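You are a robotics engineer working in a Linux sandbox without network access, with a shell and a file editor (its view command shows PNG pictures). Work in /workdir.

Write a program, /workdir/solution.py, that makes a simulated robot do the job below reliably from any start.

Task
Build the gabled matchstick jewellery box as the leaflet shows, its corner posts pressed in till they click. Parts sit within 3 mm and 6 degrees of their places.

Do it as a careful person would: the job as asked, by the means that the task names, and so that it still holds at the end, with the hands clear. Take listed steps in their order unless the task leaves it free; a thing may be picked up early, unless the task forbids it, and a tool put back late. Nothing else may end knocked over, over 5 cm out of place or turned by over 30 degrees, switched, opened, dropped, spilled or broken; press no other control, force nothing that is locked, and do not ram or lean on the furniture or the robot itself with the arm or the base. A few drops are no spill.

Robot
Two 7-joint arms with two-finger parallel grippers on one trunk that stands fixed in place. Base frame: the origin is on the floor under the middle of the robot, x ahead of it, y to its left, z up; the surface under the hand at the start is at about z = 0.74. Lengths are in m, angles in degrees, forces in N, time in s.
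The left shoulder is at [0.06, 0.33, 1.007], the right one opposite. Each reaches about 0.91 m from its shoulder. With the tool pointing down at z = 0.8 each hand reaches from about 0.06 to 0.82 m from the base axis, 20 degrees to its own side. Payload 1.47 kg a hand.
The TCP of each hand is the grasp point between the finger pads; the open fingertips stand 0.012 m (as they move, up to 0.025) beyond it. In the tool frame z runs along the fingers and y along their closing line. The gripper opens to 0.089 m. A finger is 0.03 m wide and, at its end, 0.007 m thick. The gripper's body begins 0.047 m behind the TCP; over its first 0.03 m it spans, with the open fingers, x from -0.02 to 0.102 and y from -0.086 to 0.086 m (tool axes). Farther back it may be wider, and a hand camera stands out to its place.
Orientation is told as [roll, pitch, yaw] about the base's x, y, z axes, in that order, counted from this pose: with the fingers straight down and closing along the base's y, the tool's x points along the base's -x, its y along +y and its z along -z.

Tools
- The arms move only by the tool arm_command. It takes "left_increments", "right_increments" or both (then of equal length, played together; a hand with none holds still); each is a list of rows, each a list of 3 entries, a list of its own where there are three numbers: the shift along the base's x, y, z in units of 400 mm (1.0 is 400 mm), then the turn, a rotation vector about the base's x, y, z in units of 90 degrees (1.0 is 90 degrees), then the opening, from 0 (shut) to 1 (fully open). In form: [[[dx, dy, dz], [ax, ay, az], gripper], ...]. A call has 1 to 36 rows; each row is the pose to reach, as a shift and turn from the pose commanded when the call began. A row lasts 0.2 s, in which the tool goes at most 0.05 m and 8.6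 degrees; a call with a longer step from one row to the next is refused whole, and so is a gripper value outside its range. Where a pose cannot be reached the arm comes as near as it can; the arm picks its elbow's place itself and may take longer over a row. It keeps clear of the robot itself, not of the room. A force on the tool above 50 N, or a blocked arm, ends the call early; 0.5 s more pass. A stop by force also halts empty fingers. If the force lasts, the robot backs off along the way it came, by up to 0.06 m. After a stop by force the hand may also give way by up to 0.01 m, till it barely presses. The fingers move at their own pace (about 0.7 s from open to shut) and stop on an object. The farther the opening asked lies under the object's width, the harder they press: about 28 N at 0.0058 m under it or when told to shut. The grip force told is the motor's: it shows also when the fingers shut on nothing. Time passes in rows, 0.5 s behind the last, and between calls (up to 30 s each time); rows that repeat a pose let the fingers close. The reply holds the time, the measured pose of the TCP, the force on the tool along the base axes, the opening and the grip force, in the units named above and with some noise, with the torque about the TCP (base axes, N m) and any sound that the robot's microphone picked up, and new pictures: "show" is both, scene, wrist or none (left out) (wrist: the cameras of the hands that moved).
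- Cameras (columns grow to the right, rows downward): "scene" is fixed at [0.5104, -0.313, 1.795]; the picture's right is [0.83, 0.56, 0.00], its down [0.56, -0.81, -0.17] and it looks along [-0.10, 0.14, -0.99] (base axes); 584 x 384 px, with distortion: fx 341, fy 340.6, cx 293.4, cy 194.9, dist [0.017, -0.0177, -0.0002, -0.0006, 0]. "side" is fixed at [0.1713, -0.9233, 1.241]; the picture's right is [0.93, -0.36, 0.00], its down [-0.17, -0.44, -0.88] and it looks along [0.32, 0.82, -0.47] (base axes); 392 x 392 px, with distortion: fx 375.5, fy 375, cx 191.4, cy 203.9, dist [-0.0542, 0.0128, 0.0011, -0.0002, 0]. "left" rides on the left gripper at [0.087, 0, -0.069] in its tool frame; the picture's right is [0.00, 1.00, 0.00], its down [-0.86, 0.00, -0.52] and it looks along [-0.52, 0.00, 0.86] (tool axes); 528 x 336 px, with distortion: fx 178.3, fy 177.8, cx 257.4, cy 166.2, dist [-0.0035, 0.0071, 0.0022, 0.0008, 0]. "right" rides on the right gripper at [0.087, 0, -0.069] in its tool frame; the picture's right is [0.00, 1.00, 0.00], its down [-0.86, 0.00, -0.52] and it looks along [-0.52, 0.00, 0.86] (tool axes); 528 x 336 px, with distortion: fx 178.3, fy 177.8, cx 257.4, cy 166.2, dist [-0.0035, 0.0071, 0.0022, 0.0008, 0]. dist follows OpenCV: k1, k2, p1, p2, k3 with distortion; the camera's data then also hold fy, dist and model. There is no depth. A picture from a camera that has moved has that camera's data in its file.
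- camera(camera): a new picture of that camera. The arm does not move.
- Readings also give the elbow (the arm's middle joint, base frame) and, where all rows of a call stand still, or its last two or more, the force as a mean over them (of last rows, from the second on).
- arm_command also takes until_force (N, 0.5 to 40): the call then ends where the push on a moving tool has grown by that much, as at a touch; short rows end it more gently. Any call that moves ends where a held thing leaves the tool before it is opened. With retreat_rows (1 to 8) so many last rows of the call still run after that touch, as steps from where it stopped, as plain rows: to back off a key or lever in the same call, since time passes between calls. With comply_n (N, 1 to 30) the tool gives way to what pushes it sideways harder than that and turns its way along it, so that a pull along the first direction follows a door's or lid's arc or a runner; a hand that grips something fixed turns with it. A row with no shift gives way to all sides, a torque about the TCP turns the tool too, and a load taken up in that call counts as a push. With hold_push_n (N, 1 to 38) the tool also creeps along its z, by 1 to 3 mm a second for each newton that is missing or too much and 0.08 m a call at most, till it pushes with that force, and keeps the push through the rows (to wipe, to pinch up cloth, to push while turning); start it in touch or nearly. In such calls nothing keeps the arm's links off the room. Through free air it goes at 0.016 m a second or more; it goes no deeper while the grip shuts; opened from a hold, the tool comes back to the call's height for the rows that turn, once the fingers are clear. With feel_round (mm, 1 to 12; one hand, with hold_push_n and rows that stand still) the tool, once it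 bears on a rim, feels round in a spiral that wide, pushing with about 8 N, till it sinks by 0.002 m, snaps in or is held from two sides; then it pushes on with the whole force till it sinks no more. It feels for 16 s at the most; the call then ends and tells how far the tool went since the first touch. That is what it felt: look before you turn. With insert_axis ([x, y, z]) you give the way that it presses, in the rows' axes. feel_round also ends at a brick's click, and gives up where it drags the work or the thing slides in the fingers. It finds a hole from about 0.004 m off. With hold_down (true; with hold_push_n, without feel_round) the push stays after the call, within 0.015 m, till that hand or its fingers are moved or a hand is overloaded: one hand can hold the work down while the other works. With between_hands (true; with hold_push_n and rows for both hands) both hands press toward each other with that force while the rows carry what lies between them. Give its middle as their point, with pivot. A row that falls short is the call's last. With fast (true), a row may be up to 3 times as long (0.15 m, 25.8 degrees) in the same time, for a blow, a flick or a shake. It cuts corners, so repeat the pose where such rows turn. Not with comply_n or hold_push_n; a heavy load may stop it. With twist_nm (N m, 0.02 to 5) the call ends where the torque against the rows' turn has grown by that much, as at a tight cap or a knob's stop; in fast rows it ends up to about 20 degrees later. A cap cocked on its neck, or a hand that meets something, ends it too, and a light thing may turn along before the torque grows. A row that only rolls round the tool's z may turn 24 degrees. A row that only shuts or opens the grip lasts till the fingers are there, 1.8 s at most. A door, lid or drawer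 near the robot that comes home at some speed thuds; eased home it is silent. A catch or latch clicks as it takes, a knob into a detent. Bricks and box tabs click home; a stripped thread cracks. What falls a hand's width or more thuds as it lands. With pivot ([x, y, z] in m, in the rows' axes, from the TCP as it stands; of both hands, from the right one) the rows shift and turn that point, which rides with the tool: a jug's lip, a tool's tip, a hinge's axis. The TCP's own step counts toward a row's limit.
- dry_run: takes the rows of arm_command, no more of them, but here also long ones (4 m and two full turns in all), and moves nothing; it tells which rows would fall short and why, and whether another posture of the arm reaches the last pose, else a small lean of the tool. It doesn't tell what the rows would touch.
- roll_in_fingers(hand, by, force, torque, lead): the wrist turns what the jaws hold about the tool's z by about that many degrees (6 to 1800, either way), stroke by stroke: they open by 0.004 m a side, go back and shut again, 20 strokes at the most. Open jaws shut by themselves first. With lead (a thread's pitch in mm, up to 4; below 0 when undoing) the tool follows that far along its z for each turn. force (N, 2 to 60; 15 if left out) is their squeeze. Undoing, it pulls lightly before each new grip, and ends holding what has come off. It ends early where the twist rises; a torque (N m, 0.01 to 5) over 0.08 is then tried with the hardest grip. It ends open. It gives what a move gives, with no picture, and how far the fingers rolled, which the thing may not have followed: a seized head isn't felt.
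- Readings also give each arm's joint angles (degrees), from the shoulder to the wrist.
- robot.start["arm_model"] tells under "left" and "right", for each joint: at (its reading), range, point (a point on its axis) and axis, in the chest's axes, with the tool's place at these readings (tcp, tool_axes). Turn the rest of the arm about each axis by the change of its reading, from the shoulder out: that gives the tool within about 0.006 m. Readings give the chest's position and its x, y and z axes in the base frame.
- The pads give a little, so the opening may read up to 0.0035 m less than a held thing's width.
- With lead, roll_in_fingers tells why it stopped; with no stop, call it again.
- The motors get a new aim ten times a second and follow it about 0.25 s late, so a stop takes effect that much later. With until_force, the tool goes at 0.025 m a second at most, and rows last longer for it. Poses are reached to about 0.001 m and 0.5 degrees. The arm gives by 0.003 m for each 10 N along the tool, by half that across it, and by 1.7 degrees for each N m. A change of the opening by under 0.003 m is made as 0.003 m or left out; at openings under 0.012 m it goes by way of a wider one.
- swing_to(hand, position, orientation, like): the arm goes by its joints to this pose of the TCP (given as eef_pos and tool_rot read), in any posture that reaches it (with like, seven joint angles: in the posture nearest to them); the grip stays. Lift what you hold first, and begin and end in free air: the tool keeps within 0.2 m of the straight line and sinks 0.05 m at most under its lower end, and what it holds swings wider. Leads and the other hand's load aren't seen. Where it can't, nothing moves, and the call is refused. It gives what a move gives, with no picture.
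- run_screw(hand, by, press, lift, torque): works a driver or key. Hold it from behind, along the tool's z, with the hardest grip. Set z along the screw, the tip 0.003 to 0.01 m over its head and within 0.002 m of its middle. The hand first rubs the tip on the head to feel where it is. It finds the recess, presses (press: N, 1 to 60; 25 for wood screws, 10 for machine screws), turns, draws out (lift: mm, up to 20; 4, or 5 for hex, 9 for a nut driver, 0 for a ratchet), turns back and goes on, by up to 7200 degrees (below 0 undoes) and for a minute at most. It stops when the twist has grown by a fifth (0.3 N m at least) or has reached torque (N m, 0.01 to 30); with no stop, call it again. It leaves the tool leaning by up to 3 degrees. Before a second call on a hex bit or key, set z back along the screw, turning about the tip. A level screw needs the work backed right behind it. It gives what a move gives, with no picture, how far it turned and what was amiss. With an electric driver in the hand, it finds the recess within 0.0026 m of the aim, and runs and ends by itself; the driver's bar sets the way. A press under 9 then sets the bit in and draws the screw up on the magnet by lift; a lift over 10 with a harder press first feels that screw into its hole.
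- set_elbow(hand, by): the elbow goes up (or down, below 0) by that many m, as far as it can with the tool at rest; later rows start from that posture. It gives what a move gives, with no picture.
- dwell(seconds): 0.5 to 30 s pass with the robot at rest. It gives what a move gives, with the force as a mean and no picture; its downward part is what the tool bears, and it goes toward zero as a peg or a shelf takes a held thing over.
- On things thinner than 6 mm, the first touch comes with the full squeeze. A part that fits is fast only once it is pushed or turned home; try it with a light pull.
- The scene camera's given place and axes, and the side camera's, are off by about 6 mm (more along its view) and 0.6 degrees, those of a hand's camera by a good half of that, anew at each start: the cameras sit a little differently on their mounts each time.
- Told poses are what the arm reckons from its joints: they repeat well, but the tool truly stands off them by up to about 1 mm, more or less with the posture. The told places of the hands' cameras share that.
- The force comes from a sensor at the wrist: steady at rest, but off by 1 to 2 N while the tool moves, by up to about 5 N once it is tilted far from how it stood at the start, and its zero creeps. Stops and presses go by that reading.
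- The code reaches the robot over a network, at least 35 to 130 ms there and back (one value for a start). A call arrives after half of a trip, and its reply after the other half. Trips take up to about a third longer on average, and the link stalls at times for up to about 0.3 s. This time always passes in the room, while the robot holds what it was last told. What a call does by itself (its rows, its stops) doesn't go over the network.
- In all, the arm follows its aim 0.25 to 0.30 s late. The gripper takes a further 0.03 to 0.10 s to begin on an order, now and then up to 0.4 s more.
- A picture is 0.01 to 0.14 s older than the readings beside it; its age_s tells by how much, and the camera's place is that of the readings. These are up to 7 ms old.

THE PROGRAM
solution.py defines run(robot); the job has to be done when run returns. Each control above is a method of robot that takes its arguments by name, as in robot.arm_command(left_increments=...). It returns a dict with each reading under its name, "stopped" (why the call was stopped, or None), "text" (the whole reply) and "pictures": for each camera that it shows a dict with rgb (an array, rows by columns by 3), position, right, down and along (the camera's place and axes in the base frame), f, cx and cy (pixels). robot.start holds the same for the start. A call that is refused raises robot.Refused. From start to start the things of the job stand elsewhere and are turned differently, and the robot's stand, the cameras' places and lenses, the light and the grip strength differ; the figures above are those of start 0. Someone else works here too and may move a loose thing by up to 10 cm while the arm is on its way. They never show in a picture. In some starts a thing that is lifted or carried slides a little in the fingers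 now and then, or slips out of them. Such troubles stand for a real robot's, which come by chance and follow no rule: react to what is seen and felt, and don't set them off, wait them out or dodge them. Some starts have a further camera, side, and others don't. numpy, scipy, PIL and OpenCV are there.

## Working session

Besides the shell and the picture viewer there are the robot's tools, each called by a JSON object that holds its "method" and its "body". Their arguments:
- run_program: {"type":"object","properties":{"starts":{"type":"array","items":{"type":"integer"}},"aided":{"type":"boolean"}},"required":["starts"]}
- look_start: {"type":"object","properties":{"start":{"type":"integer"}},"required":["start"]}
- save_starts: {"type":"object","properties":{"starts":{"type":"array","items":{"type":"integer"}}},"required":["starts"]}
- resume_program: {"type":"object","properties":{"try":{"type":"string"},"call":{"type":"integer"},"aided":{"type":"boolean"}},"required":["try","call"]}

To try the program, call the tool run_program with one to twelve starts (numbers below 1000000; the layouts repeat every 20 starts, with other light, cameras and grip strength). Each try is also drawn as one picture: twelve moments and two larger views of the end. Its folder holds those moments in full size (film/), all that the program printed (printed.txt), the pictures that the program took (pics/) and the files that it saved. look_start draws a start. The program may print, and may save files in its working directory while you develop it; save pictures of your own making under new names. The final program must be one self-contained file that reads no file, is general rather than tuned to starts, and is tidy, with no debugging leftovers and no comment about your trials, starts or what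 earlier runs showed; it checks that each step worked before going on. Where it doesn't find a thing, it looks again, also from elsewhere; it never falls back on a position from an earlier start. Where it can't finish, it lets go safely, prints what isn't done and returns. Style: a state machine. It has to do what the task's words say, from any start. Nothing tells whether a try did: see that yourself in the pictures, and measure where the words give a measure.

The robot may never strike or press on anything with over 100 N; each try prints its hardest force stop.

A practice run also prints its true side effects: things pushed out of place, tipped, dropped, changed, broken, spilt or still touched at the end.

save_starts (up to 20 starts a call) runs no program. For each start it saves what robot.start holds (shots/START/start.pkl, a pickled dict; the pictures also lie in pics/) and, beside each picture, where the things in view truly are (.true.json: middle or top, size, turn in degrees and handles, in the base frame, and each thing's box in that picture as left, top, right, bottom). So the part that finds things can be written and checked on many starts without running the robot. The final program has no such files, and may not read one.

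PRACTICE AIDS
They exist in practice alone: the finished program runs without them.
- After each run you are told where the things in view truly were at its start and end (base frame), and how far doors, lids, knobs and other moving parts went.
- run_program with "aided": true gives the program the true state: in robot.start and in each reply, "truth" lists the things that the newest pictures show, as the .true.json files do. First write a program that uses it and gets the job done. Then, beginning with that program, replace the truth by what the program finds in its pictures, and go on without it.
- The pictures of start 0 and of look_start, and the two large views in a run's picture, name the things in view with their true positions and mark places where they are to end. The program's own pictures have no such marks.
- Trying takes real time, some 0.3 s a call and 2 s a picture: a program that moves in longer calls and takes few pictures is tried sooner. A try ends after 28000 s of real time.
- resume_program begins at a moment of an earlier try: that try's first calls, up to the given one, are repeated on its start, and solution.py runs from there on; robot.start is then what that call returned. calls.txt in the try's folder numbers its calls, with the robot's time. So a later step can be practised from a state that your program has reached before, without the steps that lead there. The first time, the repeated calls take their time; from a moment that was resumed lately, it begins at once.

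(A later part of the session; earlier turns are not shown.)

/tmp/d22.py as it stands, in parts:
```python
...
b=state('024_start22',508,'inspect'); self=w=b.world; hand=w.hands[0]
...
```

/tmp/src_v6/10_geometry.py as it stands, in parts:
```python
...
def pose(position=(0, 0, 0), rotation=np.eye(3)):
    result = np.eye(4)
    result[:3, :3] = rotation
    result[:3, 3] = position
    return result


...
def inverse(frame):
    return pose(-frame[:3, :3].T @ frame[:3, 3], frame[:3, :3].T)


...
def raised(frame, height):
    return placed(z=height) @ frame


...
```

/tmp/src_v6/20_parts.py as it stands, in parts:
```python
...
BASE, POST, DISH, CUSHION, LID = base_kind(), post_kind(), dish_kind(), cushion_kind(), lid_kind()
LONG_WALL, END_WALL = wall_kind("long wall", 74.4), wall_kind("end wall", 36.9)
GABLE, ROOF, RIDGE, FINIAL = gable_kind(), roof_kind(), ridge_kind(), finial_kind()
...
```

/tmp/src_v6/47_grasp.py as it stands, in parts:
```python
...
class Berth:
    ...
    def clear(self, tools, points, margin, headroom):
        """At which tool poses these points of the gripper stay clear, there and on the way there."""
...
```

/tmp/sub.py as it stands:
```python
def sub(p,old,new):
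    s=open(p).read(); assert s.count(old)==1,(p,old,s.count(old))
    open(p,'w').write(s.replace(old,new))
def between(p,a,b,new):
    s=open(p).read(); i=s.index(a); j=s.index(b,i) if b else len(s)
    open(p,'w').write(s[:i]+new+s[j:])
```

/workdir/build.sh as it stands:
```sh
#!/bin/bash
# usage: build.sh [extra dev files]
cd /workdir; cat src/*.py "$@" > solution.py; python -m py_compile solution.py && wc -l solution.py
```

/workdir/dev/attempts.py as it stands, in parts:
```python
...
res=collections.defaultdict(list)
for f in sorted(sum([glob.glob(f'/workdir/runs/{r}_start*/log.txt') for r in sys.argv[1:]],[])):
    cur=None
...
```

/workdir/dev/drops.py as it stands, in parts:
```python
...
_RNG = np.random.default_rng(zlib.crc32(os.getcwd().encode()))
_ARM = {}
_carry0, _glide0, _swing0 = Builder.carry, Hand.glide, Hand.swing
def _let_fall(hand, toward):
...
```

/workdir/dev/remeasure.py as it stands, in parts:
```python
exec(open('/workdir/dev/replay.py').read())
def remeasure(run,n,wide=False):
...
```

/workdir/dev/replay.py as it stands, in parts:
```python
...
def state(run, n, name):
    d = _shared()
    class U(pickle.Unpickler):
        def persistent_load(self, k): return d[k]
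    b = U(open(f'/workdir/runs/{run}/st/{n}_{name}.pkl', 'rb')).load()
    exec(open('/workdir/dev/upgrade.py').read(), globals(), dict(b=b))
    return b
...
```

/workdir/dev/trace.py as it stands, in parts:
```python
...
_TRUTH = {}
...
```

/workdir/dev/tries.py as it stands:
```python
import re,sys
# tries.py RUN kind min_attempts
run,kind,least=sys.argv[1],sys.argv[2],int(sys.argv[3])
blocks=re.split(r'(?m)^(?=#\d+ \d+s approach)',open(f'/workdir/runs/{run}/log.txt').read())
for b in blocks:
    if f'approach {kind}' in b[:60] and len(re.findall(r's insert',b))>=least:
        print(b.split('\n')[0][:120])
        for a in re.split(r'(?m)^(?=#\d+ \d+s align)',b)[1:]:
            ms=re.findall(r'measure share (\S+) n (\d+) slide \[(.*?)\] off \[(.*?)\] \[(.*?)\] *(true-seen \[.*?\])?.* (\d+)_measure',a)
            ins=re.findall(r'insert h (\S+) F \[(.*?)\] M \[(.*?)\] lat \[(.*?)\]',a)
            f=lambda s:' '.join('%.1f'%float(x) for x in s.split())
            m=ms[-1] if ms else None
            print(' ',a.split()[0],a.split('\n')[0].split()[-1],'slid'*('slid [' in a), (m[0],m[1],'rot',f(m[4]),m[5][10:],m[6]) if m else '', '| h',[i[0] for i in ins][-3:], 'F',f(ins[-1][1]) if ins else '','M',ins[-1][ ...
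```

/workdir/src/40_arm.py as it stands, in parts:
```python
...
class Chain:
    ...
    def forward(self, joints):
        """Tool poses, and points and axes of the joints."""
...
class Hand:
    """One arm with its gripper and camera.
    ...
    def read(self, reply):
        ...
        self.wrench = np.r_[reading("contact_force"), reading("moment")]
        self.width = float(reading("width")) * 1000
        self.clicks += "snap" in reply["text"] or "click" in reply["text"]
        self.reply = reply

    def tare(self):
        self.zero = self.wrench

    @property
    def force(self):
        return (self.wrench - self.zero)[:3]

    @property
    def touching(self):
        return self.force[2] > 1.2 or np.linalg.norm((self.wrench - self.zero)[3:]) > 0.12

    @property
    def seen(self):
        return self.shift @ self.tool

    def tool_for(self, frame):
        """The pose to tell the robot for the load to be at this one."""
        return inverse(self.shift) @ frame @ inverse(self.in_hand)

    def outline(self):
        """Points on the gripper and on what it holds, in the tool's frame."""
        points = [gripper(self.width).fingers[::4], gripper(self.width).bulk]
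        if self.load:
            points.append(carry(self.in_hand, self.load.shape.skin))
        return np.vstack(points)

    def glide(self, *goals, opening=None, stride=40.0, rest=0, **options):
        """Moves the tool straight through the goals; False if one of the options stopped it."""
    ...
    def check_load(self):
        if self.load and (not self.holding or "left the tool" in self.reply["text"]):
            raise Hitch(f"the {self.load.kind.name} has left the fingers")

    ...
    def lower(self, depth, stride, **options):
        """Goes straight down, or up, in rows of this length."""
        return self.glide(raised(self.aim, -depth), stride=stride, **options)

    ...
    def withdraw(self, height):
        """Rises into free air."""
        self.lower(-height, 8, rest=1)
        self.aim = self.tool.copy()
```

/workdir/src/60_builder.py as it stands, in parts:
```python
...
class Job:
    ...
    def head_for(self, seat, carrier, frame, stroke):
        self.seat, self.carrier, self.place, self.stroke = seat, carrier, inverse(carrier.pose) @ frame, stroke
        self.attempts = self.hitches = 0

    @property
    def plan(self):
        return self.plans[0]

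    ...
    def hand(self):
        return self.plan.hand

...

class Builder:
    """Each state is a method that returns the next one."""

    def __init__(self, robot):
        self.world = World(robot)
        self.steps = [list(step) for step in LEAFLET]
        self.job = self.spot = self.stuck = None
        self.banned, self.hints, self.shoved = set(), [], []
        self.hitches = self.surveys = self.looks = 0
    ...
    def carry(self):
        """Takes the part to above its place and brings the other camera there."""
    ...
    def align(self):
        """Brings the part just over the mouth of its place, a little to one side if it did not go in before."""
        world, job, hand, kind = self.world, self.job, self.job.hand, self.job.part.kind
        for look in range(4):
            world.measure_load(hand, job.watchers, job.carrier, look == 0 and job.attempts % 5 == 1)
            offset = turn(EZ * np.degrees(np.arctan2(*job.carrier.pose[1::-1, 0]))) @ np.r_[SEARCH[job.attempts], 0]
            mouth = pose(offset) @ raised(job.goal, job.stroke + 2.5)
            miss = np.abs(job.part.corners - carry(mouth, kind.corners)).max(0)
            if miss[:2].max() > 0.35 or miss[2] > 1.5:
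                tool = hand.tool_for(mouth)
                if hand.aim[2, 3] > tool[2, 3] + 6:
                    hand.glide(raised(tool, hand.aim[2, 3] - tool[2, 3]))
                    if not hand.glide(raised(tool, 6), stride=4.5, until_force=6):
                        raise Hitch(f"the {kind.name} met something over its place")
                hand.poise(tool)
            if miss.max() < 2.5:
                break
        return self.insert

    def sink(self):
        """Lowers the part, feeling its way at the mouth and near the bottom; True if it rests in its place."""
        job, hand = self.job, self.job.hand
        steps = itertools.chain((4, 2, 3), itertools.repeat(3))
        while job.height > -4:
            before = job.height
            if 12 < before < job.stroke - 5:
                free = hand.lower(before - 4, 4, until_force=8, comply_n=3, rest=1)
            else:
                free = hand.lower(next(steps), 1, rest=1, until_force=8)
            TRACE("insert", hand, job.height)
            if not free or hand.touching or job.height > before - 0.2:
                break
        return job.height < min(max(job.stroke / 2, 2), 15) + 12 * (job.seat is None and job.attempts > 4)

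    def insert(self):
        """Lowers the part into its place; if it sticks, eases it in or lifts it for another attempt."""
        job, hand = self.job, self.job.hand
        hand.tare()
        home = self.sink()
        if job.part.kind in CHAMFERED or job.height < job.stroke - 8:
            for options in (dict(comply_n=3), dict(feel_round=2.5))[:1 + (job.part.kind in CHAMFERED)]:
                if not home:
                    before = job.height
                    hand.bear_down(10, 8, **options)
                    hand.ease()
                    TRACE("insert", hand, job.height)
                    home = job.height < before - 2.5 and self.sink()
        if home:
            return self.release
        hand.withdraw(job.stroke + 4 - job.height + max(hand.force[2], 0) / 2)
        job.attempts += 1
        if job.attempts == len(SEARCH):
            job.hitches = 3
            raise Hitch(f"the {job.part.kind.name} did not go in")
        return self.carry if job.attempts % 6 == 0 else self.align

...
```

```bash
cd /workdir && cat > /tmp/e4.py <<'E'
exec(open('/tmp/sub.py').read())
p='src/40_arm.py'
sub(p,'''        return self.force[2] > 1.2 or np.linalg.norm((self.wrench - self.zero)[3:]) > 0.12
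''','''        """Whether the load bears on something, or would soon be turned in the fingers by it."""
        torque = (self.wrench - self.zero)[3:]
        return self.force[2] > 2.3 or abs(torque @ self.tool[:3, 1]) > 0.12 or np.linalg.norm(torque) > 0.35
''')
p='src/60_builder.py'
sub(p,'''        self.attempts = self.hitches = 0
''','''        self.attempts = self.hitches = 0
        self.felt = np.zeros(2)
''')
between(p,'''    @property
    def height(self):''','class Builder:','''    @property
    def offset(self):
        """How far the held part is from its place."""
        return carry(self.hand.seen @ self.hand.in_hand, self.part.kind.middle) - carry(self.goal, self.part.kind.middle)

    @property
    def height(self):
        return self.offset[2]

    def feel(self):
        """Notes to which side the rim that the part bears on pushes it."""
        push = self.hand.force[:2]
        opening = np.clip(self.offset[:2] + np.clip(0.7 * push, -0.8, 0.8), -1.3, 1.3)
        self.felt += (opening - self.felt) * push ** 2 / (push ** 2 + 1)


''')
sub(p,'''            mouth = pose(offset) @ raised(job.goal, job.stroke + 2.5)''','''            mouth = pose(offset + np.r_[job.felt, 0]) @ raised(job.goal, job.stroke + 2.5)''')
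sub(p,'''free = hand.lower(next(steps), 1, rest=1, until_force=8)''','''free = hand.lower(2 if hand.force[2] > 0.8 else next(steps), 1, rest=1, until_force=8)''')
sub(p,'''        hand.withdraw(job.stroke + 4 - job.height''','''        job.feel()
        hand.withdraw(job.stroke + 4 - job.height''')
E
python3 /tmp/e4.py; cat dev/upgrade.py; cat dev/drops.py dev/flatdrops.py
```

```text
# brings pickled states of older runs up to date
for _h in b.world.hands:
    if not hasattr(_h, 'firm'): _h.firm = _h.doubt is not None and bool(_h.doubt[0] < 1)
for _p in b.world.built + b.world.loose + ([b.job.part] if b.job else []):
    if not hasattr(_p, 'seat'):
        _p.seat = None
        if _p in b.world.built[1:]:
            _ss = [(astray(_p, b.frame_of(_s))[0], _i, _s) for _i, _s in enumerate(sum(LEAFLET, [])) if _s.kind is _p.kind] if False else []
            for _s in sum(LEAFLET, []):
                if _s.kind is _p.kind and astray(_p, b.frame_of(_s))[0] < 6: _p.seat = _s
for _k, _v in dict(hints=[], shoved=[], stuck=None, checked=False).items():
    if not hasattr(b, _k): setattr(b, _k, _v)
# dev only: lets parts fall early in the carry, to exercise the recovery
import zlib, resource
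DROP_RATE = {POST: 0.06, DISH: 0.1, CUSHION: 0.2, LONG_WALL: 0.45, END_WALL: 0.4, LID: 0.3, GABLE: 0.45, ROOF: 0.3, RIDGE: 0.7, FINIAL: 0.35}
MOST_HITCHES, MOST_SURVEYS = 60, 14
_RNG = np.random.default_rng(zlib.crc32(os.getcwd().encode()))
_ARM = {}
_carry0, _glide0, _swing0 = Builder.carry, Hand.glide, Hand.swing
def _let_fall(hand, toward):
    _ARM.clear()
    step = toward[:3, 3] - hand.aim[:3, 3]
    step = step * min(1, 25 / max(np.linalg.norm(step), 1))
    LOG('    INJECT drop of', hand.load.kind.name, 'at', carry(hand.seen @ hand.in_hand, hand.load.kind.middle).round(0), 'moving', step.round(0))
    load, hand.load = hand.load, None
    _glide0(hand, pose(step) @ hand.aim, opening=min(hand.load_width + 14, 89), stride=13, rest=1)
    _glide0(hand, opening=0, rest=1)
    hand.load = load
    hand.check_load()
    LOG('    (still held)')
def _glide(self, *goals, **k):
    if _ARM.get('hand') is self and self.load and goals:
        far = gap(self.aim, goals[-1])[0]
        if far > _ARM['left']:
            _glide0(self, pose((goals[-1][:3, 3] - self.aim[:3, 3]) * _ARM['left'] / far) @ self.aim)
            _let_fall(self, goals[-1])
        elif _ARM: _ARM['left'] -= far
    return _glide0(self, *goals, **k)
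def _swing(self, goal, joints):
    if _ARM.get('hand') is self and self.load:
        far = gap(self.aim, goal)[0]
        if far > _ARM['left']:
            q = self.joints + (joints - self.joints) * _ARM['left'] / far
            nxt = self.chain.forward(q + (joints - self.joints) * 0.1)[0][0]
            _swing0(self, self.chain.forward(q)[0][0], q)
            _let_fall(self, nxt)
        elif _ARM: _ARM['left'] -= far
    return _swing0(self, goal, joints)
def _carry(self):
    j = self.job
    if not hasattr(j, 'diced'):
        j.diced = True
        n = _TRUTH.setdefault('drops', {}).get(j.part.kind, 0)
        if _RNG.random() < DROP_RATE[j.part.kind] / (1 + 2 * n):
            _TRUTH['drops'][j.part.kind] = n + 1
            _ARM.update(hand=j.hand, left=_RNG.exponential(90) + 10)
    try: return _carry0(self)
    finally:
        _ARM.clear(); LOG('      rss', resource.getrusage(resource.RUSAGE_SELF).ru_maxrss // 1024) if j.part.kind in (LID, FINIAL) else None
_carry.__name__ = 'carry'
Builder.carry, Hand.glide, Hand.swing = _carry, _glide, _swing
# dev only: skips the small parts, drops most of the flat ones, and goes on after giving one up
DROP_RATE.update({POST: 0, LONG_WALL: 0.95, END_WALL: 0.9, LID: 0.3, GABLE: 0.8, ROOF: 0.8, RIDGE: 0.7, FINIAL: 0})
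MOST_HITCHES, MOST_SURVEYS, MOST_LOOKS = 90, 9, 14
def SETUP(b):
    b.steps[1].clear(); b.steps[-1].clear()
_give0 = Builder.give_up
def _give(self):
    global KIT
    _TRUTH['gave'] = _TRUTH.get('gave', 0) + 1
    seats = self.next_seats()
    LOG('#%d GIVEUP' % _CALLS[0], [s.kind.name for s in seats], 'missing', [(k.name, c) for k, c in self.world.missing()])
    print('GIVEUP #%d' % _CALLS[0], [s.kind.name for s in seats])
    if _TRUTH['gave'] > 2 or self.hitches >= MOST_HITCHES or not seats or seats[0].kind in (LID, GABLE, ROOF, RIDGE) or self.job and self.job.hand.holding: return _give0(self)
    gone = dict(self.world.missing())
    KIT = tuple((k, c - gone.get(k, 0)) for k, c in KIT)
    seats.pop(); self.looks = 0; self.surveys = 3; self.job = None
    return self.choose
_give.__name__ = 'give_up'
Builder.give_up = _give
_carry1 = Builder.carry
def _carry2(self):
    j = self.job
    n = _TRUTH.setdefault('drops', {}).get(j.part.kind, 0)
    if not hasattr(j, 'diced'):
        j.diced = True
        if self.looks == 0 or self.world.rack_of(j.part) or j.part.flat and self.looks < 2:
            if n < 3 and _RNG.random() < DROP_RATE[j.part.kind]:
                _TRUTH['drops'][j.part.kind] = n + 1
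                _ARM.update(hand=j.hand, left=_RNG.exponential(90) + 25)
    return _carry1(self)
_carry2.__name__ = 'carry'
Builder.carry = _carry2
```

```bash
cd /workdir && echo "if b.job and not hasattr(b.job, 'felt'): b.job.felt = np.zeros(2)" >> dev/upgrade.py && cat > dev/slips.py <<'E'
exec(open('/workdir/dev/replay.py').read())
import re
for f in sorted(sum([glob.glob(f'/workdir/runs/{r}_start*/log.txt') for r in sys.argv[1:]],[])):
    run=f.split('/')[-2]; L=open(f).read().split('\n')
    for i,l in enumerate(L):
        if 'HITCH' in l and 'left the fingers' in l and not any('INJECT' in x for x in L[i-5:i]):
            n=int(L[i+1].split()[0][1:])
            try: b=state(run,n,'recover')
            except Exception as e: print(run,n,'?'); continue
            j=b.job; p=j.hand.tool[:3,3]; c=b.world.built[0].middle
            nxt=[x for x in L[i:] if f'approach {j.part.kind.name}' in x]
            prev=[x.split()[2] for x in L[:i] if x.startswith('#')][-1]
            print(run,n,j.part.kind.name,prev,'from pick',(p-j.plan.pick[:3,3]).round(),'rel box',(p-c).round()[:2],'|',re.sub(r'.*lean','lean',nxt[0]) if nxt else None)
E
python3 dev/slips.py 021 024 027 028 029 2>&1 | cut -c1-210
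```

```text
021_start11 1287 ridge hand_over from pick [-65. 111. 150.] rel box [-208.  108.] | lean 14/44 w 23 open 39/41 at [468.  12. 759.] to [618. -77. 887.] RELAY
021_start11 1363 ridge hand_over from pick [-18. -24. 146.] rel box [-174.   80.] | lean 14/44 w 23 open 39/41 at [468.  14. 759.] to [618. -77. 887.] RELAY
021_start3 285 cushion carry from pick [ 66.  21. 127.] rel box [-118. -393.] | lean 0/0 w 50 open 66/66 at [ 428. -362.  762.] to [569.  24. 757.]
024_start22 501 long wall carry from pick [  0.   3. 111.] rel box [ 59. 273.] | None
024_start34 756 end wall carry from pick [  4.  -1. 112.] rel box [-33. 324.] | lean 0/0 w 5 open 21/21 at [483. 300. 788.] to [520.  55. 767.]
Traceback (most recent call last):
  File "/workdir/dev/slips.py", line 7, in <module>
    n=int(L[i+1].split()[0][1:])
ValueError: invalid literal for int() with base 10: 'ss'
```

```bash
cd /workdir && sed -i "s/n=int(L\[i+1\].split()\[0\]\[1:\])/n=int([x for x in L[i:] if x.startswith('#')][0].split()[0][1:])/" dev/slips.py && python3 dev/slips.py 024 027 028 029 2>&1 | cut -c1-190
```

```text
024_start22 501 long wall carry from pick [  0.   3. 111.] rel box [ 59. 273.] | None
024_start34 756 end wall carry from pick [  4.  -1. 112.] rel box [-33. 324.] | lean 0/0 w 5 open 21/21 at [483. 300. 788.] to [520.  55. 767.]
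024_start34 825 lid carry from pick [158.   4. 151.] rel box [1. 3.] | lean 3/0 w 14 open 30/30 at [500. -26. 860.] to [520. -24. 842.]
027_start41 63 post carry from pick [ -1.  -1. 129.] rel box [-197.  369.] | lean 13/0 w 18 open 34/34 at [487. 446. 795.] to [627. 155. 767.]
027_start53 1525 gable carry from pick [82. 55. 90.] rel box [-176.   -3.] | lean 10/10 w 9 open 25/25 at [502. 130. 778.] to [669.   1. 847.]
027_start58 360 long wall hand_over from pick [-38. -34. 128.] rel box [ 51. 236.] | lean 4/61 w 75 open 91/93 at [674. 243. 765.] to [662. -24. 767.] RELAY
027_start58 1064 roof panel hand_over from pick [ -2.   4. 192.] rel box [  13. -195.] | lean 40/5 w 24 open 40/40 at [ 633. -216.  762.] to [649. -24. 869.]
028_start101 1018 finial carry from pick [175. 187. 209.] rel box [ -20. -181.] | lean 60/30 w 16 open 32/32 at [ 609. -181.  759.] to [668. 133. 913.]
028_start101 1044 finial carry from pick [ 19.  29. 125.] rel box [ -35. -217.] | lean 10/80 w 16 open 32/32 at [599. -98. 759.] to [668. 133. 913.]
028_start103 67 post carry from pick [ 227. -265.  103.] rel box [ 30. -51.] | lean 0/0 w 18 open 34/34 at [371. 291. 794.] to [611. -55. 767.]
028_start104 648 end wall carry from pick [  1.  -1. 112.] rel box [-35. 215.] | lean 11/0 w 5 open 21/21 at [534. 292. 793.] to [570. 155. 767.]
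028_start107 220 post carry from pick [  2.  -0. 129.] rel box [-194.  370.] | lean 30/60 w 18 open 34/34 at [370. 408. 749.] to [ 525. -105.  767.]
029_start109 673 end wall carry from pick [ -1.  -1. 162.] rel box [-36. 215.] | lean 12/0 w 5 open 21/21 at [581. 237. 793.] to [619. -56. 767.]
029_start115 63 post carry from pick [  2.  -1. 129.] rel box [-194.  266.] | lean 0/0 w 18 open 34/34 at [473. 191. 794.] to [ 712. -155.  767.]
029_start115 91 post carry from pick [ 179. -206.  115.] rel box [-17.  60.] | lean 3/0 w 18 open 34/34 at [682.  81. 761.] to [530. 113. 760.] STOP
029_start115 697 end wall carry from pick [ 31. -96. 149.] rel box [ -4. 230.] | lean 1/61 w 74 open 90/92 at [698. 230. 766.] to [669.   5. 767.] RELAY
```

```bash
cd /workdir && cat > dev/boxdrops.py <<'E'
# dev only (after drops.py): lets a few parts fall over the box
MOST_HITCHES, MOST_SURVEYS = 40, 8
_ODDS = {POST: 0.12, DISH: 0.2, CUSHION: 0.3, LONG_WALL: 0.35, END_WALL: 0.35, LID: 0.4, GABLE: 0.35, ROOF: 0.3, RIDGE: 0.5, FINIAL: 0.2}
_ODDS.update(globals().get('ODDS', {}))
def _carry3(self):
    j = self.job
    if not hasattr(j, 'diced') and j.seat is not None:
        j.diced = True
        n = _TRUTH.setdefault('drops', {}).get(j.part.kind, 0)
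        if not _TRUTH.get('just') is j.seat and _RNG.random() < _ODDS[j.part.kind] / (1 + 2 * n):
            _TRUTH['drops'][j.part.kind] = n + 1; _TRUTH['just'] = j.seat
            _ARM.update(hand=j.hand, left=1e9, near=_RNG.uniform(0, 110), goal=(j.goal @ inverse(j.hand.in_hand))[:2, 3])
    try: return _carry0(self)
    finally: _ARM.clear()
def _swing3(self, goal, joints):
    if _ARM.get('hand') is self and self.load:
        qs = np.linspace(self.joints, joints, 30); tools = self.chain.forward(qs)[0]
        ks = np.flatnonzero(np.linalg.norm(tools[:, :2, 3] - _ARM['goal'], axis=1) < max(_ARM['near'], 4))
        if len(ks):
            k = max(ks[0], 1)
            _swing0(self, tools[k], qs[k])
            _let_fall(self, tools[min(k + 3, 29)])
    return _swing0(self, goal, joints)
_carry3.__name__ = 'carry'
Builder.carry, Hand.glide, Hand.swing = _carry3, _glide0, _swing3
E
./build.sh dev/trace.py dev/drops.py dev/boxdrops.py
```

```text
2916 solution.py
```

{"method": "run_program", "body": {"starts": [60,63,65,67,69,71,77,78], "aided": true}}

```text
start 60: the program ran to its end; ended at 3548 s after 1869 calls; force stops 0; side effects: none; picture: runs/030_start60/film.png
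truly, at the start (base frame, m): ring cushion middle [0.393, -0.268, 0.763], turned 94.0 degrees; earring dish middle [0.375, -0.364, 0.763], turned -22.0 degrees; earring dish middle [0.34, -0.436, 0.763], turned 144.0 degrees; long wall middle [0.627, 0.145, 0.788], turned -90.0 degrees; long wall middle [0.58, 0.145, 0.788], turned -90.0 degrees; end wall middle [0.533, 0.2, 0.788], turned -90.0 degrees; end wall middle [0.533, 0.09, 0.788], turned -90.0 degrees; lid board middle [0.412, -0.125, 0.769], turned -90.0 degrees; gable end middle [0.432, 0.15, 0.778], turned -90.0 degrees; gable end middle [0.484, 0.15, 0.778], turned 90.0 degrees; roof panel middle [0.487, -0.35, 0.762], turned -90.0 degrees; roof panel middle [0.599, -0.35, 0.762], turned 90.0 degrees; ridge middle [0.562, -0.493, 0.769], turned 0.0 degrees; finial middle [0.327, -0.501, 0.752], turned -144.0 degrees; finial middle [0.416, -0.445, 0.762], turned -168.0 degrees; corner post middle [0.373, 0.245, 0.794], turned -90.0 degrees
truly, at the end (base frame, m): ring cushion middle [0.57, -0.124, 0.769], turned 90.0 degrees; earring dish middle [0.57, -0.077, 0.769], turned -90.0 degrees; earring dish middle [0.57, -0.172, 0.769], turned 90.0 degrees; long wall middle [0.527, -0.124, 0.804], turned 90.0 degrees; long wall middle [0.612, -0.125, 0.804], turned -90.0 degrees; end wall middle [0.57, -0.045, 0.804], turned -180.0 degrees; end wall middle [0.569, -0.204, 0.804], turned 180.0 degrees; lid board middle [0.569, -0.125, 0.857], turned -90.0 degrees; gable end middle [0.569, -0.199, 0.874], turned 0.0 degrees; gable end middle [0.569, -0.052, 0.874], turned 180.0 degrees; roof panel middle [0.532, -0.126, 0.877], turned -90.0 degrees; roof panel middle [0.606, -0.126, 0.877], turned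 90.0 degrees; ridge middle [0.677, -0.152, 0.753], turned 82.0 degrees; finial middle [0.327, -0.501, 0.752], turned -144.0 degrees; finial middle [0.416, -0.445, 0.763], turned -168.0 degrees; corner post middle [0.612, -0.205, 0.8], turned -90.0 degrees
Hitch: the post has left the fingers.
Hitch: the post has left the fingers.
Hitch: the long wall has left the fingers.
Hitch: the lid has left the fingers.
Hitch: the gable has left the fingers.
Hitch: the ridge has left the fingers.
Not done: ridge, finial, finial
END #1869 6228s hitches 6 left 3

start 63: the program ran to its end; ended at 1533 s after 851 calls; force stops 0; side effects: none; picture: runs/030_start63/film.png
truly, at the start (base frame, m): ring cushion middle [0.385, -0.393, 0.76], turned -175.0 degrees; earring dish middle [0.345, -0.197, 0.763], turned -156.0 degrees; earring dish middle [0.349, -0.267, 0.763], turned -73.0 degrees; long wall middle [0.627, 0.295, 0.788], turned -90.0 degrees; long wall middle [0.58, 0.295, 0.788], turned -90.0 degrees; end wall middle [0.533, 0.35, 0.788], turned -90.0 degrees; end wall middle [0.533, 0.24, 0.788], turned -90.0 degrees; lid board middle [0.393, 0.001, 0.769], turned 102.0 degrees; gable end middle [0.432, 0.3, 0.778], turned -90.0 degrees; gable end middle [0.484, 0.3, 0.778], turned 90.0 degrees; roof panel middle [0.487, -0.2, 0.762], turned -90.0 degrees; roof panel middle [0.613, -0.193, 0.762], turned -110.0 degrees; ridge middle [0.608, -0.346, 0.769], turned 160.0 degrees; finial middle [0.454, -0.297, 0.762], turned -76.0 degrees; finial middle [0.423, -0.152, 0.762], turned -82.0 degrees; corner post middle [0.373, 0.395, 0.794], turned -90.0 degrees
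truly, at the end (base frame, m): ring cushion middle [0.569, 0.024, 0.769], turned -90.0 degrees; earring dish middle [0.57, -0.022, 0.769], turned -90.0 degrees; earring dish middle [0.561, 0.095, 0.779], turned -17.0 degrees; long wall middle [0.627, 0.295, 0.788], turned -90.0 degrees; long wall middle [0.58, 0.295, 0.788], turned -90.0 degrees; end wall middle [0.533, 0.35, 0.788], turned -90.0 degrees; end wall middle [0.533, 0.24, 0.788], turned -90.0 degrees; lid board middle [0.393, 0.001, 0.769], turned 102.0 degrees; gable end middle [0.432, 0.3, 0.778], turned -90.0 degrees; gable end middle [0.484, 0.3, 0.778], turned 90.0 degrees; roof panel middle [0.487, -0.2, 0.762], turned -90.0 degrees; roof panel middle [0.613, -0.193, 0.762], turned -110.0 degrees; ridge middle [0.608, -0.346, 0.769], turned 160.0 degrees; finial middle [0.454, -0.297, 0.763], turned -76.0 degrees; finial middle [0.423, -0.152, 0.763], turned -83.0 degrees; corner post middle [0.527, 0.105, 0.8], turned -91.0 degrees
Hitch: the cushion does not sit in its place.
Hitch: the dish has left the fingers.
Not done: dish, long wall, long wall, end wall, end wall, lid, gable, gable, roof panel, roof panel, ridge, finial, finial
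END #851 3227s hitches 2 left 13

start 65: the program ran to its end; ended at 3218 s after 1376 calls; force stops 1, the hardest at 50 N; side effects: none; picture: runs/030_start65/film.png
truly, at the start (base frame, m): ring cushion middle [0.317, -0.13, 0.763], turned 149.0 degrees; earring dish middle [0.332, -0.207, 0.763], turned -90.0 degrees; earring dish middle [0.332, -0.277, 0.763], turned -90.0 degrees; long wall middle [0.577, 0.295, 0.788], turned -90.0 degrees; long wall middle [0.53, 0.295, 0.788], turned -90.0 degrees; end wall middle [0.483, 0.35, 0.788], turned -90.0 degrees; end wall middle [0.483, 0.24, 0.788], turned -90.0 degrees; lid board middle [0.362, 0.025, 0.769], turned -90.0 degrees; gable end middle [0.382, 0.3, 0.778], turned -90.0 degrees; gable end middle [0.434, 0.3, 0.778], turned 90.0 degrees; roof panel middle [0.437, -0.2, 0.762], turned -90.0 degrees; roof panel middle [0.549, -0.2, 0.762], turned 90.0 degrees; ridge middle [0.561, -0.345, 0.769], turned -154.0 degrees; finial middle [0.385, -0.35, 0.762], turned 130.0 degrees; finial middle [0.458, -0.355, 0.762], turned -142.0 degrees; corner post middle [0.323, 0.395, 0.794], turned -90.0 degrees
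truly, at the end (base frame, m): ring cushion middle [0.343, -0.014, 0.782], turned 36.0 degrees; earring dish middle [0.52, 0.073, 0.769], turned -90.0 degrees; earring dish middle [0.519, -0.021, 0.769], turned 90.0 degrees; long wall middle [0.577, 0.295, 0.788], turned -90.0 degrees; long wall middle [0.53, 0.295, 0.788], turned -90.0 degrees; end wall middle [0.483, 0.35, 0.788], turned -90.0 degrees; end wall middle [0.483, 0.24, 0.788], turned -90.0 degrees; lid board middle [0.36, 0.026, 0.769], turned -90.0 degrees; gable end middle [0.382, 0.3, 0.778], turned -90.0 degrees; gable end middle [0.434, 0.3, 0.778], turned 90.0 degrees; roof panel middle [0.437, -0.2, 0.762], turned -90.0 degrees; roof panel middle [0.549, -0.2, 0.762], turned 90.0 degrees; ridge middle [0.563, -0.347, 0.769], turned -151.0 degrees; finial middle [0.385, -0.35, 0.763], turned 130.0 degrees; finial middle [0.458, -0.355, 0.763], turned -142.0 degrees; corner post middle [0.476, -0.055, 0.8], turned -90.0 degrees
Hitch: the post has left the fingers.
Hitch: the cushion has left the fingers.
Hitch: the fingers met something beside the cushion.
Hitch: the fingers met something beside the cushion.
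Hitch: the left hand did not get where it was sent.
Hitch: the fingers met something beside the cushion.
Hitch: the fingers met something beside the cushion.
Hitch: the fingers met something beside the cushion.
Hitch: the fingers met something beside the cushion.
Hitch: the fingers met something beside the cushion.
Hitch: the fingers met something beside the cushion.
Hitch: the fingers met something beside the cushion.
Hitch: the fingers met something beside the cushion.
Hitch: the fingers did not close on the cushion.
Hitch: the fingers met something beside the cushion.
Hitch: the fingers met something beside the cushion.
Hitch: the fingers met something beside the cushion.
Hitch: the fingers met something beside the cushion.
Hitch: the fingers met something beside the cushion.
Hitch: the fingers met something beside the cushion.
Hitch: the fingers met something beside the cushion.
Not done: cushion, long wall, long wall, end wall, end wall, lid, gable, gable, roof panel, roof panel, ridge, finial, finial
END #1376 7261s hitches 21 left 13

start 67: the program ran to its end; ended at 1270 s after 798 calls; force stops 0; side effects: none; picture: runs/030_start67/film.png
truly, at the start (base frame, m): ring cushion middle [0.382, -0.183, 0.763], turned -90.0 degrees; earring dish middle [0.49, -0.381, 0.763], turned -84.0 degrees; earring dish middle [0.382, -0.327, 0.763], turned -90.0 degrees; long wall middle [0.627, 0.245, 0.788], turned -90.0 degrees; long wall middle [0.58, 0.245, 0.788], turned -90.0 degrees; end wall middle [0.533, 0.3, 0.788], turned -90.0 degrees; end wall middle [0.533, 0.19, 0.788], turned -90.0 degrees; lid board middle [0.412, -0.025, 0.769], turned -90.0 degrees; gable end middle [0.432, 0.25, 0.778], turned -90.0 degrees; gable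 end middle [0.484, 0.25, 0.778], turned 90.0 degrees; roof panel middle [0.53, -0.25, 0.762], turned -90.0 degrees; roof panel middle [0.64, -0.259, 0.762], turned 89.0 degrees; ridge middle [0.635, -0.405, 0.769], turned -141.0 degrees; finial middle [0.425, -0.404, 0.762], turned 127.0 degrees; finial middle [0.513, -0.463, 0.747], turned 175.0 degrees; corner post middle [0.373, 0.345, 0.794], turned -90.0 degrees
truly, at the end (base frame, m): ring cushion middle [0.396, -0.078, 0.777], turned -103.0 degrees; earring dish middle [0.569, -0.072, 0.769], turned -90.0 degrees; earring dish middle [0.421, -0.199, 0.763], turned 180.0 degrees; long wall middle [0.627, 0.245, 0.788], turned -90.0 degrees; long wall middle [0.58, 0.245, 0.788], turned -90.0 degrees; end wall middle [0.533, 0.3, 0.788], turned -90.0 degrees; end wall middle [0.533, 0.19, 0.788], turned -90.0 degrees; lid board middle [0.412, -0.025, 0.769], turned -90.0 degrees; gable end middle [0.432, 0.25, 0.778], turned -90.0 degrees; gable end middle [0.484, 0.25, 0.778], turned 90.0 degrees; roof panel middle [0.53, -0.25, 0.762], turned -90.0 degrees; roof panel middle [0.64, -0.259, 0.762], turned 89.0 degrees; ridge middle [0.636, -0.406, 0.769], turned -142.0 degrees; finial middle [0.425, -0.404, 0.763], turned 127.0 degrees; finial middle [0.513, -0.463, 0.747], turned 175.0 degrees; corner post middle [0.527, 0.055, 0.8], turned 0.0 degrees
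Hitch: the dish has left the fingers.
Hitch: the cushion has left the fingers.
solution.py:670: RuntimeWarning: divide by zero encountered in divide
  warm = ramp((r - b) / (r + b + 10), 0.1, 0.18) * ramp(r - g, -6, 4)
Hitch: the left hand did not get where it was sent.
Hitch: the left hand did not get where it was sent.
Hitch: the left hand did not get where it was sent.
Not done: dish, cushion, long wall, long wall, end wall, end wall, lid, gable, gable, roof panel, roof panel, ridge, finial, finial
END #774 2600s hitches 4 left 14

start 69: the program ran to its end; ended at 1867 s after 1168 calls; force stops 0; side effects: none; picture: runs/030_start69/film.png
truly, at the start (base frame, m): ring cushion middle [0.396, -0.139, 0.763], turned -36.0 degrees; earring dish middle [0.406, -0.371, 0.763], turned 156.0 degrees; earring dish middle [0.446, -0.235, 0.763], turned 26.0 degrees; long wall middle [0.677, 0.295, 0.788], turned -90.0 degrees; long wall middle [0.63, 0.295, 0.788], turned -90.0 degrees; end wall middle [0.583, 0.35, 0.788], turned -90.0 degrees; end wall middle [0.583, 0.24, 0.788], turned -90.0 degrees; lid board middle [0.462, 0.025, 0.769], turned -90.0 degrees; gable end middle [0.482, 0.3, 0.778], turned -90.0 degrees; gable end middle [0.534, 0.3, 0.778], turned 90.0 degrees; roof panel middle [0.537, -0.2, 0.762], turned -90.0 degrees; roof panel middle [0.649, -0.2, 0.762], turned 90.0 degrees; ridge middle [0.612, -0.343, 0.769], turned 0.0 degrees; finial middle [0.54, -0.104, 0.762], turned -87.0 degrees; finial middle [0.506, -0.315, 0.762], turned 108.0 degrees; corner post middle [0.423, 0.395, 0.794], turned -90.0 degrees
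truly, at the end (base frame, m): ring cushion middle [0.619, 0.026, 0.769], turned -90.0 degrees; earring dish middle [0.619, -0.022, 0.769], turned -90.0 degrees; earring dish middle [0.619, 0.072, 0.769], turned 91.0 degrees; long wall middle [0.662, 0.026, 0.804], turned -90.0 degrees; long wall middle [0.576, 0.025, 0.804], turned 90.0 degrees; end wall middle [0.619, 0.105, 0.804], turned -179.0 degrees; end wall middle [0.62, -0.055, 0.804], turned -180.0 degrees; lid board middle [0.619, 0.025, 0.857], turned -90.0 degrees; gable end middle [0.619, 0.098, 0.874], turned 180.0 degrees; gable end middle [0.619, -0.049, 0.874], turned 0.0 degrees; roof panel middle [0.582, 0.024, 0.877], turned -90.0 degrees; roof panel middle [0.656, 0.024, 0.877], turned 90.0 degrees; ridge middle [0.619, 0.024, 0.905], turned 90.0 degrees; finial middle [0.619, 0.082, 0.923], turned 54.0 degrees; finial middle [0.62, -0.034, 0.923], turned -142.0 degrees; corner post middle [0.661, 0.105, 0.8], turned -179.0 degrees
Hitch: the end wall has left the fingers.
END #1168 3417s hitches 1 left 0

start 71: the program ran to its end; ended at 1109 s after 615 calls; force stops 0; side effects: none; picture: runs/030_start71/film.png
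truly, at the start (base frame, m): ring cushion middle [0.377, -0.258, 0.76], turned -90.0 degrees; earring dish middle [0.451, -0.314, 0.763], turned -45.0 degrees; earring dish middle [0.39, -0.397, 0.763], turned 150.0 degrees; long wall middle [0.677, 0.195, 0.788], turned -90.0 degrees; long wall middle [0.63, 0.195, 0.788], turned -90.0 degrees; end wall middle [0.583, 0.25, 0.788], turned -90.0 degrees; end wall middle [0.583, 0.14, 0.788], turned -90.0 degrees; lid board middle [0.464, -0.017, 0.769], turned -88.0 degrees; gable end middle [0.482, 0.2, 0.778], turned -90.0 degrees; gable end middle [0.534, 0.2, 0.778], turned 90.0 degrees; roof panel middle [0.537, -0.3, 0.762], turned -90.0 degrees; roof panel middle [0.649, -0.3, 0.762], turned 90.0 degrees; ridge middle [0.612, -0.443, 0.769], turned 0.0 degrees; finial middle [0.422, -0.513, 0.747], turned 8.0 degrees; finial middle [0.504, -0.432, 0.762], turned 125.0 degrees; corner post middle [0.423, 0.295, 0.794], turned -90.0 degrees
truly, at the end (base frame, m): ring cushion middle [0.376, -0.258, 0.759], turned -90.0 degrees; earring dish middle [0.451, -0.314, 0.763], turned -45.0 degrees; earring dish middle [0.39, -0.397, 0.763], turned 150.0 degrees; long wall middle [0.677, 0.195, 0.788], turned -90.0 degrees; long wall middle [0.63, 0.195, 0.788], turned -90.0 degrees; end wall middle [0.583, 0.25, 0.788], turned -90.0 degrees; end wall middle [0.583, 0.14, 0.788], turned -90.0 degrees; lid board middle [0.464, -0.017, 0.769], turned -88.0 degrees; gable end middle [0.482, 0.2, 0.778], turned -90.0 degrees; gable end middle [0.534, 0.2, 0.778], turned 90.0 degrees; roof panel middle [0.537, -0.3, 0.762], turned -90.0 degrees; roof panel middle [0.649, -0.3, 0.762], turned 90.0 degrees; ridge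 middle [0.612, -0.443, 0.769], turned 0.0 degrees; finial middle [0.422, -0.513, 0.747], turned 8.0 degrees; finial middle [0.504, -0.432, 0.763], turned 125.0 degrees; corner post middle [0.576, -0.155, 0.8], turned -90.0 degrees
Hitch: the post has left the fingers.
Not done: post, dish, dish, cushion, long wall, long wall, end wall, end wall, lid, gable, gable, roof panel, roof panel, ridge, finial, finial
END #615 2086s hitches 1 left 16

start 77: the program ran to its end; ended at 3335 s after 1577 calls; force stops 0; side effects: none; picture: runs/030_start77/film.png
truly, at the start (base frame, m): ring cushion middle [0.355, -0.131, 0.763], turned -172.0 degrees; earring dish middle [0.324, -0.368, 0.759], turned -81.0 degrees; earring dish middle [0.371, -0.219, 0.763], turned -62.0 degrees; long wall middle [0.627, 0.295, 0.788], turned -90.0 degrees; long wall middle [0.58, 0.295, 0.788], turned -90.0 degrees; end wall middle [0.533, 0.35, 0.788], turned -90.0 degrees; end wall middle [0.533, 0.24, 0.788], turned -90.0 degrees; lid board middle [0.412, 0.025, 0.769], turned -90.0 degrees; gable end middle [0.432, 0.3, 0.778], turned -90.0 degrees; gable end middle [0.484, 0.3, 0.778], turned 90.0 degrees; roof panel middle [0.487, -0.2, 0.762], turned -90.0 degrees; roof panel middle [0.599, -0.2, 0.762], turned 90.0 degrees; ridge middle [0.598, -0.314, 0.769], turned 175.0 degrees; finial middle [0.536, -0.384, 0.762], turned 55.0 degrees; finial middle [0.342, -0.292, 0.762], turned -127.0 degrees; corner post middle [0.373, 0.395, 0.794], turned -90.0 degrees
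truly, at the end (base frame, m): ring cushion middle [0.569, 0.025, 0.769], turned -90.0 degrees; earring dish middle [0.569, -0.021, 0.769], turned -90.0 degrees; earring dish middle [0.561, 0.078, 0.78], turned -179.0 degrees; long wall middle [0.627, 0.295, 0.788], turned -90.0 degrees; long wall middle [0.58, 0.295, 0.788], turned -90.0 degrees; end wall middle [0.533, 0.35, 0.788], turned -90.0 degrees; end wall middle [0.533, 0.24, 0.788], turned -90.0 degrees; lid board middle [0.409, 0.026, 0.769], turned -92.0 degrees; gable end middle [0.432, 0.3, 0.778], turned -90.0 degrees; gable end middle [0.484, 0.3, 0.778], turned 90.0 degrees; roof panel middle [0.487, -0.2, 0.762], turned -90.0 degrees; roof panel middle [0.599, -0.2, 0.762], turned 90.0 degrees; ridge middle [0.598, -0.314, 0.769], turned 175.0 degrees; finial middle [0.536, -0.384, 0.762], turned 55.0 degrees; finial middle [0.342, -0.292, 0.763], turned -127.0 degrees; corner post middle [0.527, 0.106, 0.8], turned -90.0 degrees
Hitch: the post has left the fingers.
Hitch: the dish has left the fingers.
Hitch: the fingers met something beside the dish.
Hitch: the fingers met something beside the dish.
Hitch: the fingers met something beside the dish.
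Hitch: the fingers met something beside the dish.
Hitch: the fingers met something beside the dish.
Hitch: the fingers met something beside the dish.
Hitch: the fingers met something beside the dish.
Hitch: the fingers met something beside the dish.
Hitch: the fingers met something beside the dish.
Hitch: the fingers met something beside the dish.
Hitch: the fingers met something beside the dish.
Hitch: the fingers met something beside the dish.
Hitch: the fingers met something beside the dish.
Hitch: the fingers met something beside the dish.
Hitch: the fingers met something beside the dish.
Hitch: the fingers met something beside the dish.
Hitch: the fingers met something beside the dish.
Hitch: the fingers met something beside the dish.
Hitch: the fingers met something beside the dish.
Hitch: the fingers met something beside the dish.
Hitch: the cushion has left the fingers.
Hitch: the fingers met something beside the dish.
Hitch: the fingers met something beside the dish.
Hitch: the fingers met something beside the dish.
Hitch: the fingers met something beside the dish.
Hitch: the fingers met something beside the dish.
Not done: dish, long wall, long wall, end wall, end wall, lid, gable, gable, roof panel, roof panel, ridge, finial, finial
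END #1577 6762s hitches 28 left 13

start 78: the program ran to its end; ended at 3061 s after 1608 calls; force stops 0; side effects: house long0 on the floor; picture: runs/030_start78/film.png
truly, at the start (base frame, m): ring cushion middle [0.389, -0.209, 0.763], turned 35.0 degrees; earring dish middle [0.556, -0.417, 0.763], turned 104.0 degrees; earring dish middle [0.432, -0.354, 0.763], turned 22.0 degrees; long wall middle [0.677, 0.245, 0.788], turned -90.0 degrees; long wall middle [0.63, 0.245, 0.788], turned -90.0 degrees; end wall middle [0.583, 0.3, 0.788], turned -90.0 degrees; end wall middle [0.583, 0.19, 0.788], turned -90.0 degrees; lid board middle [0.469, -0.014, 0.769], turned 92.0 degrees; gable end middle [0.482, 0.25, 0.778], turned -90.0 degrees; gable end middle [0.534, 0.25, 0.778], turned 90.0 degrees; roof panel middle [0.537, -0.25, 0.762], turned -90.0 degrees; roof panel middle [0.634, -0.222, 0.762], turned 87.0 degrees; ridge middle [0.64, -0.387, 0.769], turned 65.0 degrees; finial middle [0.493, -0.418, 0.762], turned 50.0 degrees; finial middle [0.552, -0.149, 0.762], turned 107.0 degrees; corner post middle [0.423, 0.345, 0.794], turned -90.0 degrees
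truly, at the end (base frame, m): ring cushion middle [0.619, -0.025, 0.769], turned 90.0 degrees; earring dish middle [0.618, -0.072, 0.769], turned 90.0 degrees; earring dish middle [0.619, 0.022, 0.769], turned 90.0 degrees; long wall middle [0.381, -0.086, 0.003], turned 132.0 degrees; long wall middle [0.661, -0.026, 0.804], turned 90.0 degrees; end wall middle [0.583, 0.3, 0.788], turned -90.0 degrees; end wall middle [0.583, 0.19, 0.788], turned -90.0 degrees; lid board middle [0.469, -0.014, 0.769], turned 92.0 degrees; gable end middle [0.482, 0.25, 0.778], turned -90.0 degrees; gable end middle [0.534, 0.25, 0.778], turned 90.0 degrees; roof panel middle [0.537, -0.25, 0.762], turned -90.0 degrees; roof panel middle [0.634, -0.222, 0.762], turned 87.0 degrees; ridge middle [0.642, -0.389, 0.769], turned 62.0 degrees; finial middle [0.493, -0.418, 0.763], turned 50.0 degrees; finial middle [0.552, -0.149, 0.762], turned 107.0 degrees; corner post middle [0.576, 0.055, 0.8], turned -90.0 degrees
Hitch: the post met something over its place.
Hitch: the post met something over its place.
Hitch: the post met something over its place.
Hitch: the long wall has left the fingers.
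Hitch: the long wall did not go in.
Not done: long wall, end wall, end wall, lid, gable, gable, roof panel, roof panel, ridge, finial, finial
END #1607 5904s hitches 5 left 11
```

```bash
cd /workdir && cat > dev/lg.sh <<'E'
#!/bin/bash
# lg.sh RUN fromcall [lines]: the log in brief
awk -v n=$2 '/^#/{c=substr($1,2)+0} c>=n' /workdir/runs/$1/log.txt | grep -v "insert\|carrier\|measure\|align\|width\|stops so far: .*'\]$\|rss\| choose $\|press\|release\| carry $\| grasp $\| recover $\| verify $" | sed -e 's/np.float64//g' -e 's/shift \[[^]]*\]//' -e 's/  */ /g' | cut -c1-${W:-170} | head -${3:-30}
E
chmod +x dev/lg.sh
for s in 63 71 77; do echo == $s; n=$(awk '/^#/{c=substr($1,2)} /INJECT/{l=c} END{print l}' runs/030_start$s/log.txt); [ $s = 77 ] && n=$(awk '/^#/{c=substr($1,2)} /INJECT drop of dish/{print c}' runs/030_start$s/log.txt); dev/lg.sh 030_start$s $n 22; done
```

```text
== 63
 INJECT drop of dish at [569. 69. 905.] moving [0. 0. 0.]
 #437 arm_command ['heard: thud']
 HITCH the dish has left the fingers
#442 1277s inspect 
#454 1353s survey 
#506 1504s survey 
#554 1666s inspect 
#565 1747s survey 
#615 1942s survey 
#666 2170s survey 
#714 2277s inspect 
#726 2434s approach dish right cost 1.9 lean 31/82 w 34 open 50/52 at [749. -41. 770.] to [570. 70. 757.] RELAY
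#727 2545s approach dish right cost 2.0 lean 31/77 w 34 open 50/52 at [749. -41. 770.] to [570. 70. 757.] RELAY
#727 2615s approach dish right cost 1.9 lean 31/82 w 34 open 50/52 at [749. -41. 770.] to [570. 70. 757.] RELAY
#727 2679s approach dish right cost 2.3 lean 31/77 w 34 open 50/52 at [749. -41. 770.] to [570. 70. 757.] RELAY
#727 2737s approach dish right cost 2.7 lean 41/83 w 34 open 50/52 at [749. -41. 770.] to [570. 70. 757.] RELAY
 pick dish share 0.02 col -0.24 off [ 0.6 -0.12 -0.02] [-0.02 0.72 -0.44] 032_pick.jpg
#732 2768s inspect 
#748 2827s survey 
#799 3025s survey 
#849 3200s survey 
#849 3200s give_up 
== 71
 INJECT drop of post at [627. -79. 838.] moving [ 11. -22. -0.]
 HITCH the post has left the fingers
#71 306s inspect 
#82 349s survey 
#129 494s approach post right cost 0.2 lean 0/0 w 18 open 34/34 at [423. 191. 794.] to [ 662. -154. 767.]
 pick post share 0.87 col 0.42 off [-0.03 -0.49 0. ] [ 0. 0. -0.06] 002_pick.jpg
 #161 arm_command ['the right tool went since the first touch: [0.0013, 0.0018, -0.0017]']
 #173 arm_command ['heard: snap']
 verify post share 0.75 col 0.00 off [ 0.26 0.37 -0.11] [0.28 0.15 1.34] 005_verify.jpg
#177 734s approach post right cost 0.2 lean 0/0 w 18 open 34/34 at [423. 244. 794.] to [662. 6. 767.]
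 pick post share 0.86 col 0.38 off [-0.03 -0.49 0. ] [ 0. 0. -0.13] 006_pick.jpg
 #225 arm_command ['heard: snap']
 verify post share 0.83 col 0.00 off [ 0.19 0.01 -0.04] [ 0.46 0.27 -0.45] 009_verify.jpg
#229 862s approach post left cost 0.5 lean 10/10 w 18 open 34/34 at [423. 296. 794.] to [ 578. -154. 767.]
 pick post share 0.64 col 0.63 off [-0.23 0.15 0. ] [-0. -0. -0.18] true-seen [ 0.6 -0.9 0. ] tilt 0 010_pick.jpg
 #257 SWINGDEV right [ 27. 2. 1. 157. -117. 74. -123.] [ 10. 2. 18. 157. -117. 74. -123.]
 #285 arm_command ['heard: snap']
 verify post share 0.61 col 0.00 off [-0.19 0.6 0.02] [-0.04 1.52 -0.13] true-seen [-0.7 -0.7 0.5] tilt 0 013_verify.jpg
#289 1005s survey 
#347 1140s inspect 
#359 1197s survey 
#407 1346s survey 
== 77
 INJECT drop of dish at [547. 5. 894.] moving [ 7. 17. 2.]
 #365 arm_command ['heard: thud']
 HITCH the dish has left the fingers
#370 1052s inspect 
#382 1117s survey 
#434 1254s inspect 
#451 1337s approach dish right cost 9.0 lean 24/60 w 34 open 50/50 at [563. 74. 774.] to [460. 180. 751.] STOP
 pick dish share 0.57 col 0.24 off [-0.32 -0.82 -0.07] [-0.05 1.61 0.31] true-seen [8.3 2.7 5.4] tilt 84 023_pick.jpg
 #459 arm_command stopped in row 11 (right hand): the force on the tool changed by as mu []
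 HITCH the fingers met something beside the dish
#462 1378s inspect 
#476 1414s approach dish right cost 9.4 lean 40/50 w 34 open 50/50 at [562. 75. 773.] to [460. 180. 751.] STOP
 pick dish share 0.61 col 0.29 off [ 0.21 -0.06 0. ] [ 0.36 0.42 -0.03] true-seen [8.7 0.9 6.3] tilt 90 024_pick.jpg
 #484 arm_command stopped in row 12 (right hand): the force on the tool changed by as mu []
 HITCH the fingers met something beside the dish
#487 1453s inspect 
#501 1501s approach dish right cost 10.0 lean 41/50 w 34 open 45/50 at [563. 76. 773.] to [460. 180. 751.] STOP
 pick dish share 0.60 col 0.34 off [-0.45 -0.13 -0. ] [-0.66 1.21 0.71] true-seen [8.4 1.8 6.3] tilt 90 025_pick.jpg
 #509 arm_command stopped in row 12 (right hand): the force on the tool changed by as mu []
 HITCH the fingers met something beside the dish
#512 1543s inspect 
#530 1596s approach dish right cost 10.0 lean 41/50 w 34 open 45/50 at [563. 75. 773.] to [460. 180. 751.] STOP
```

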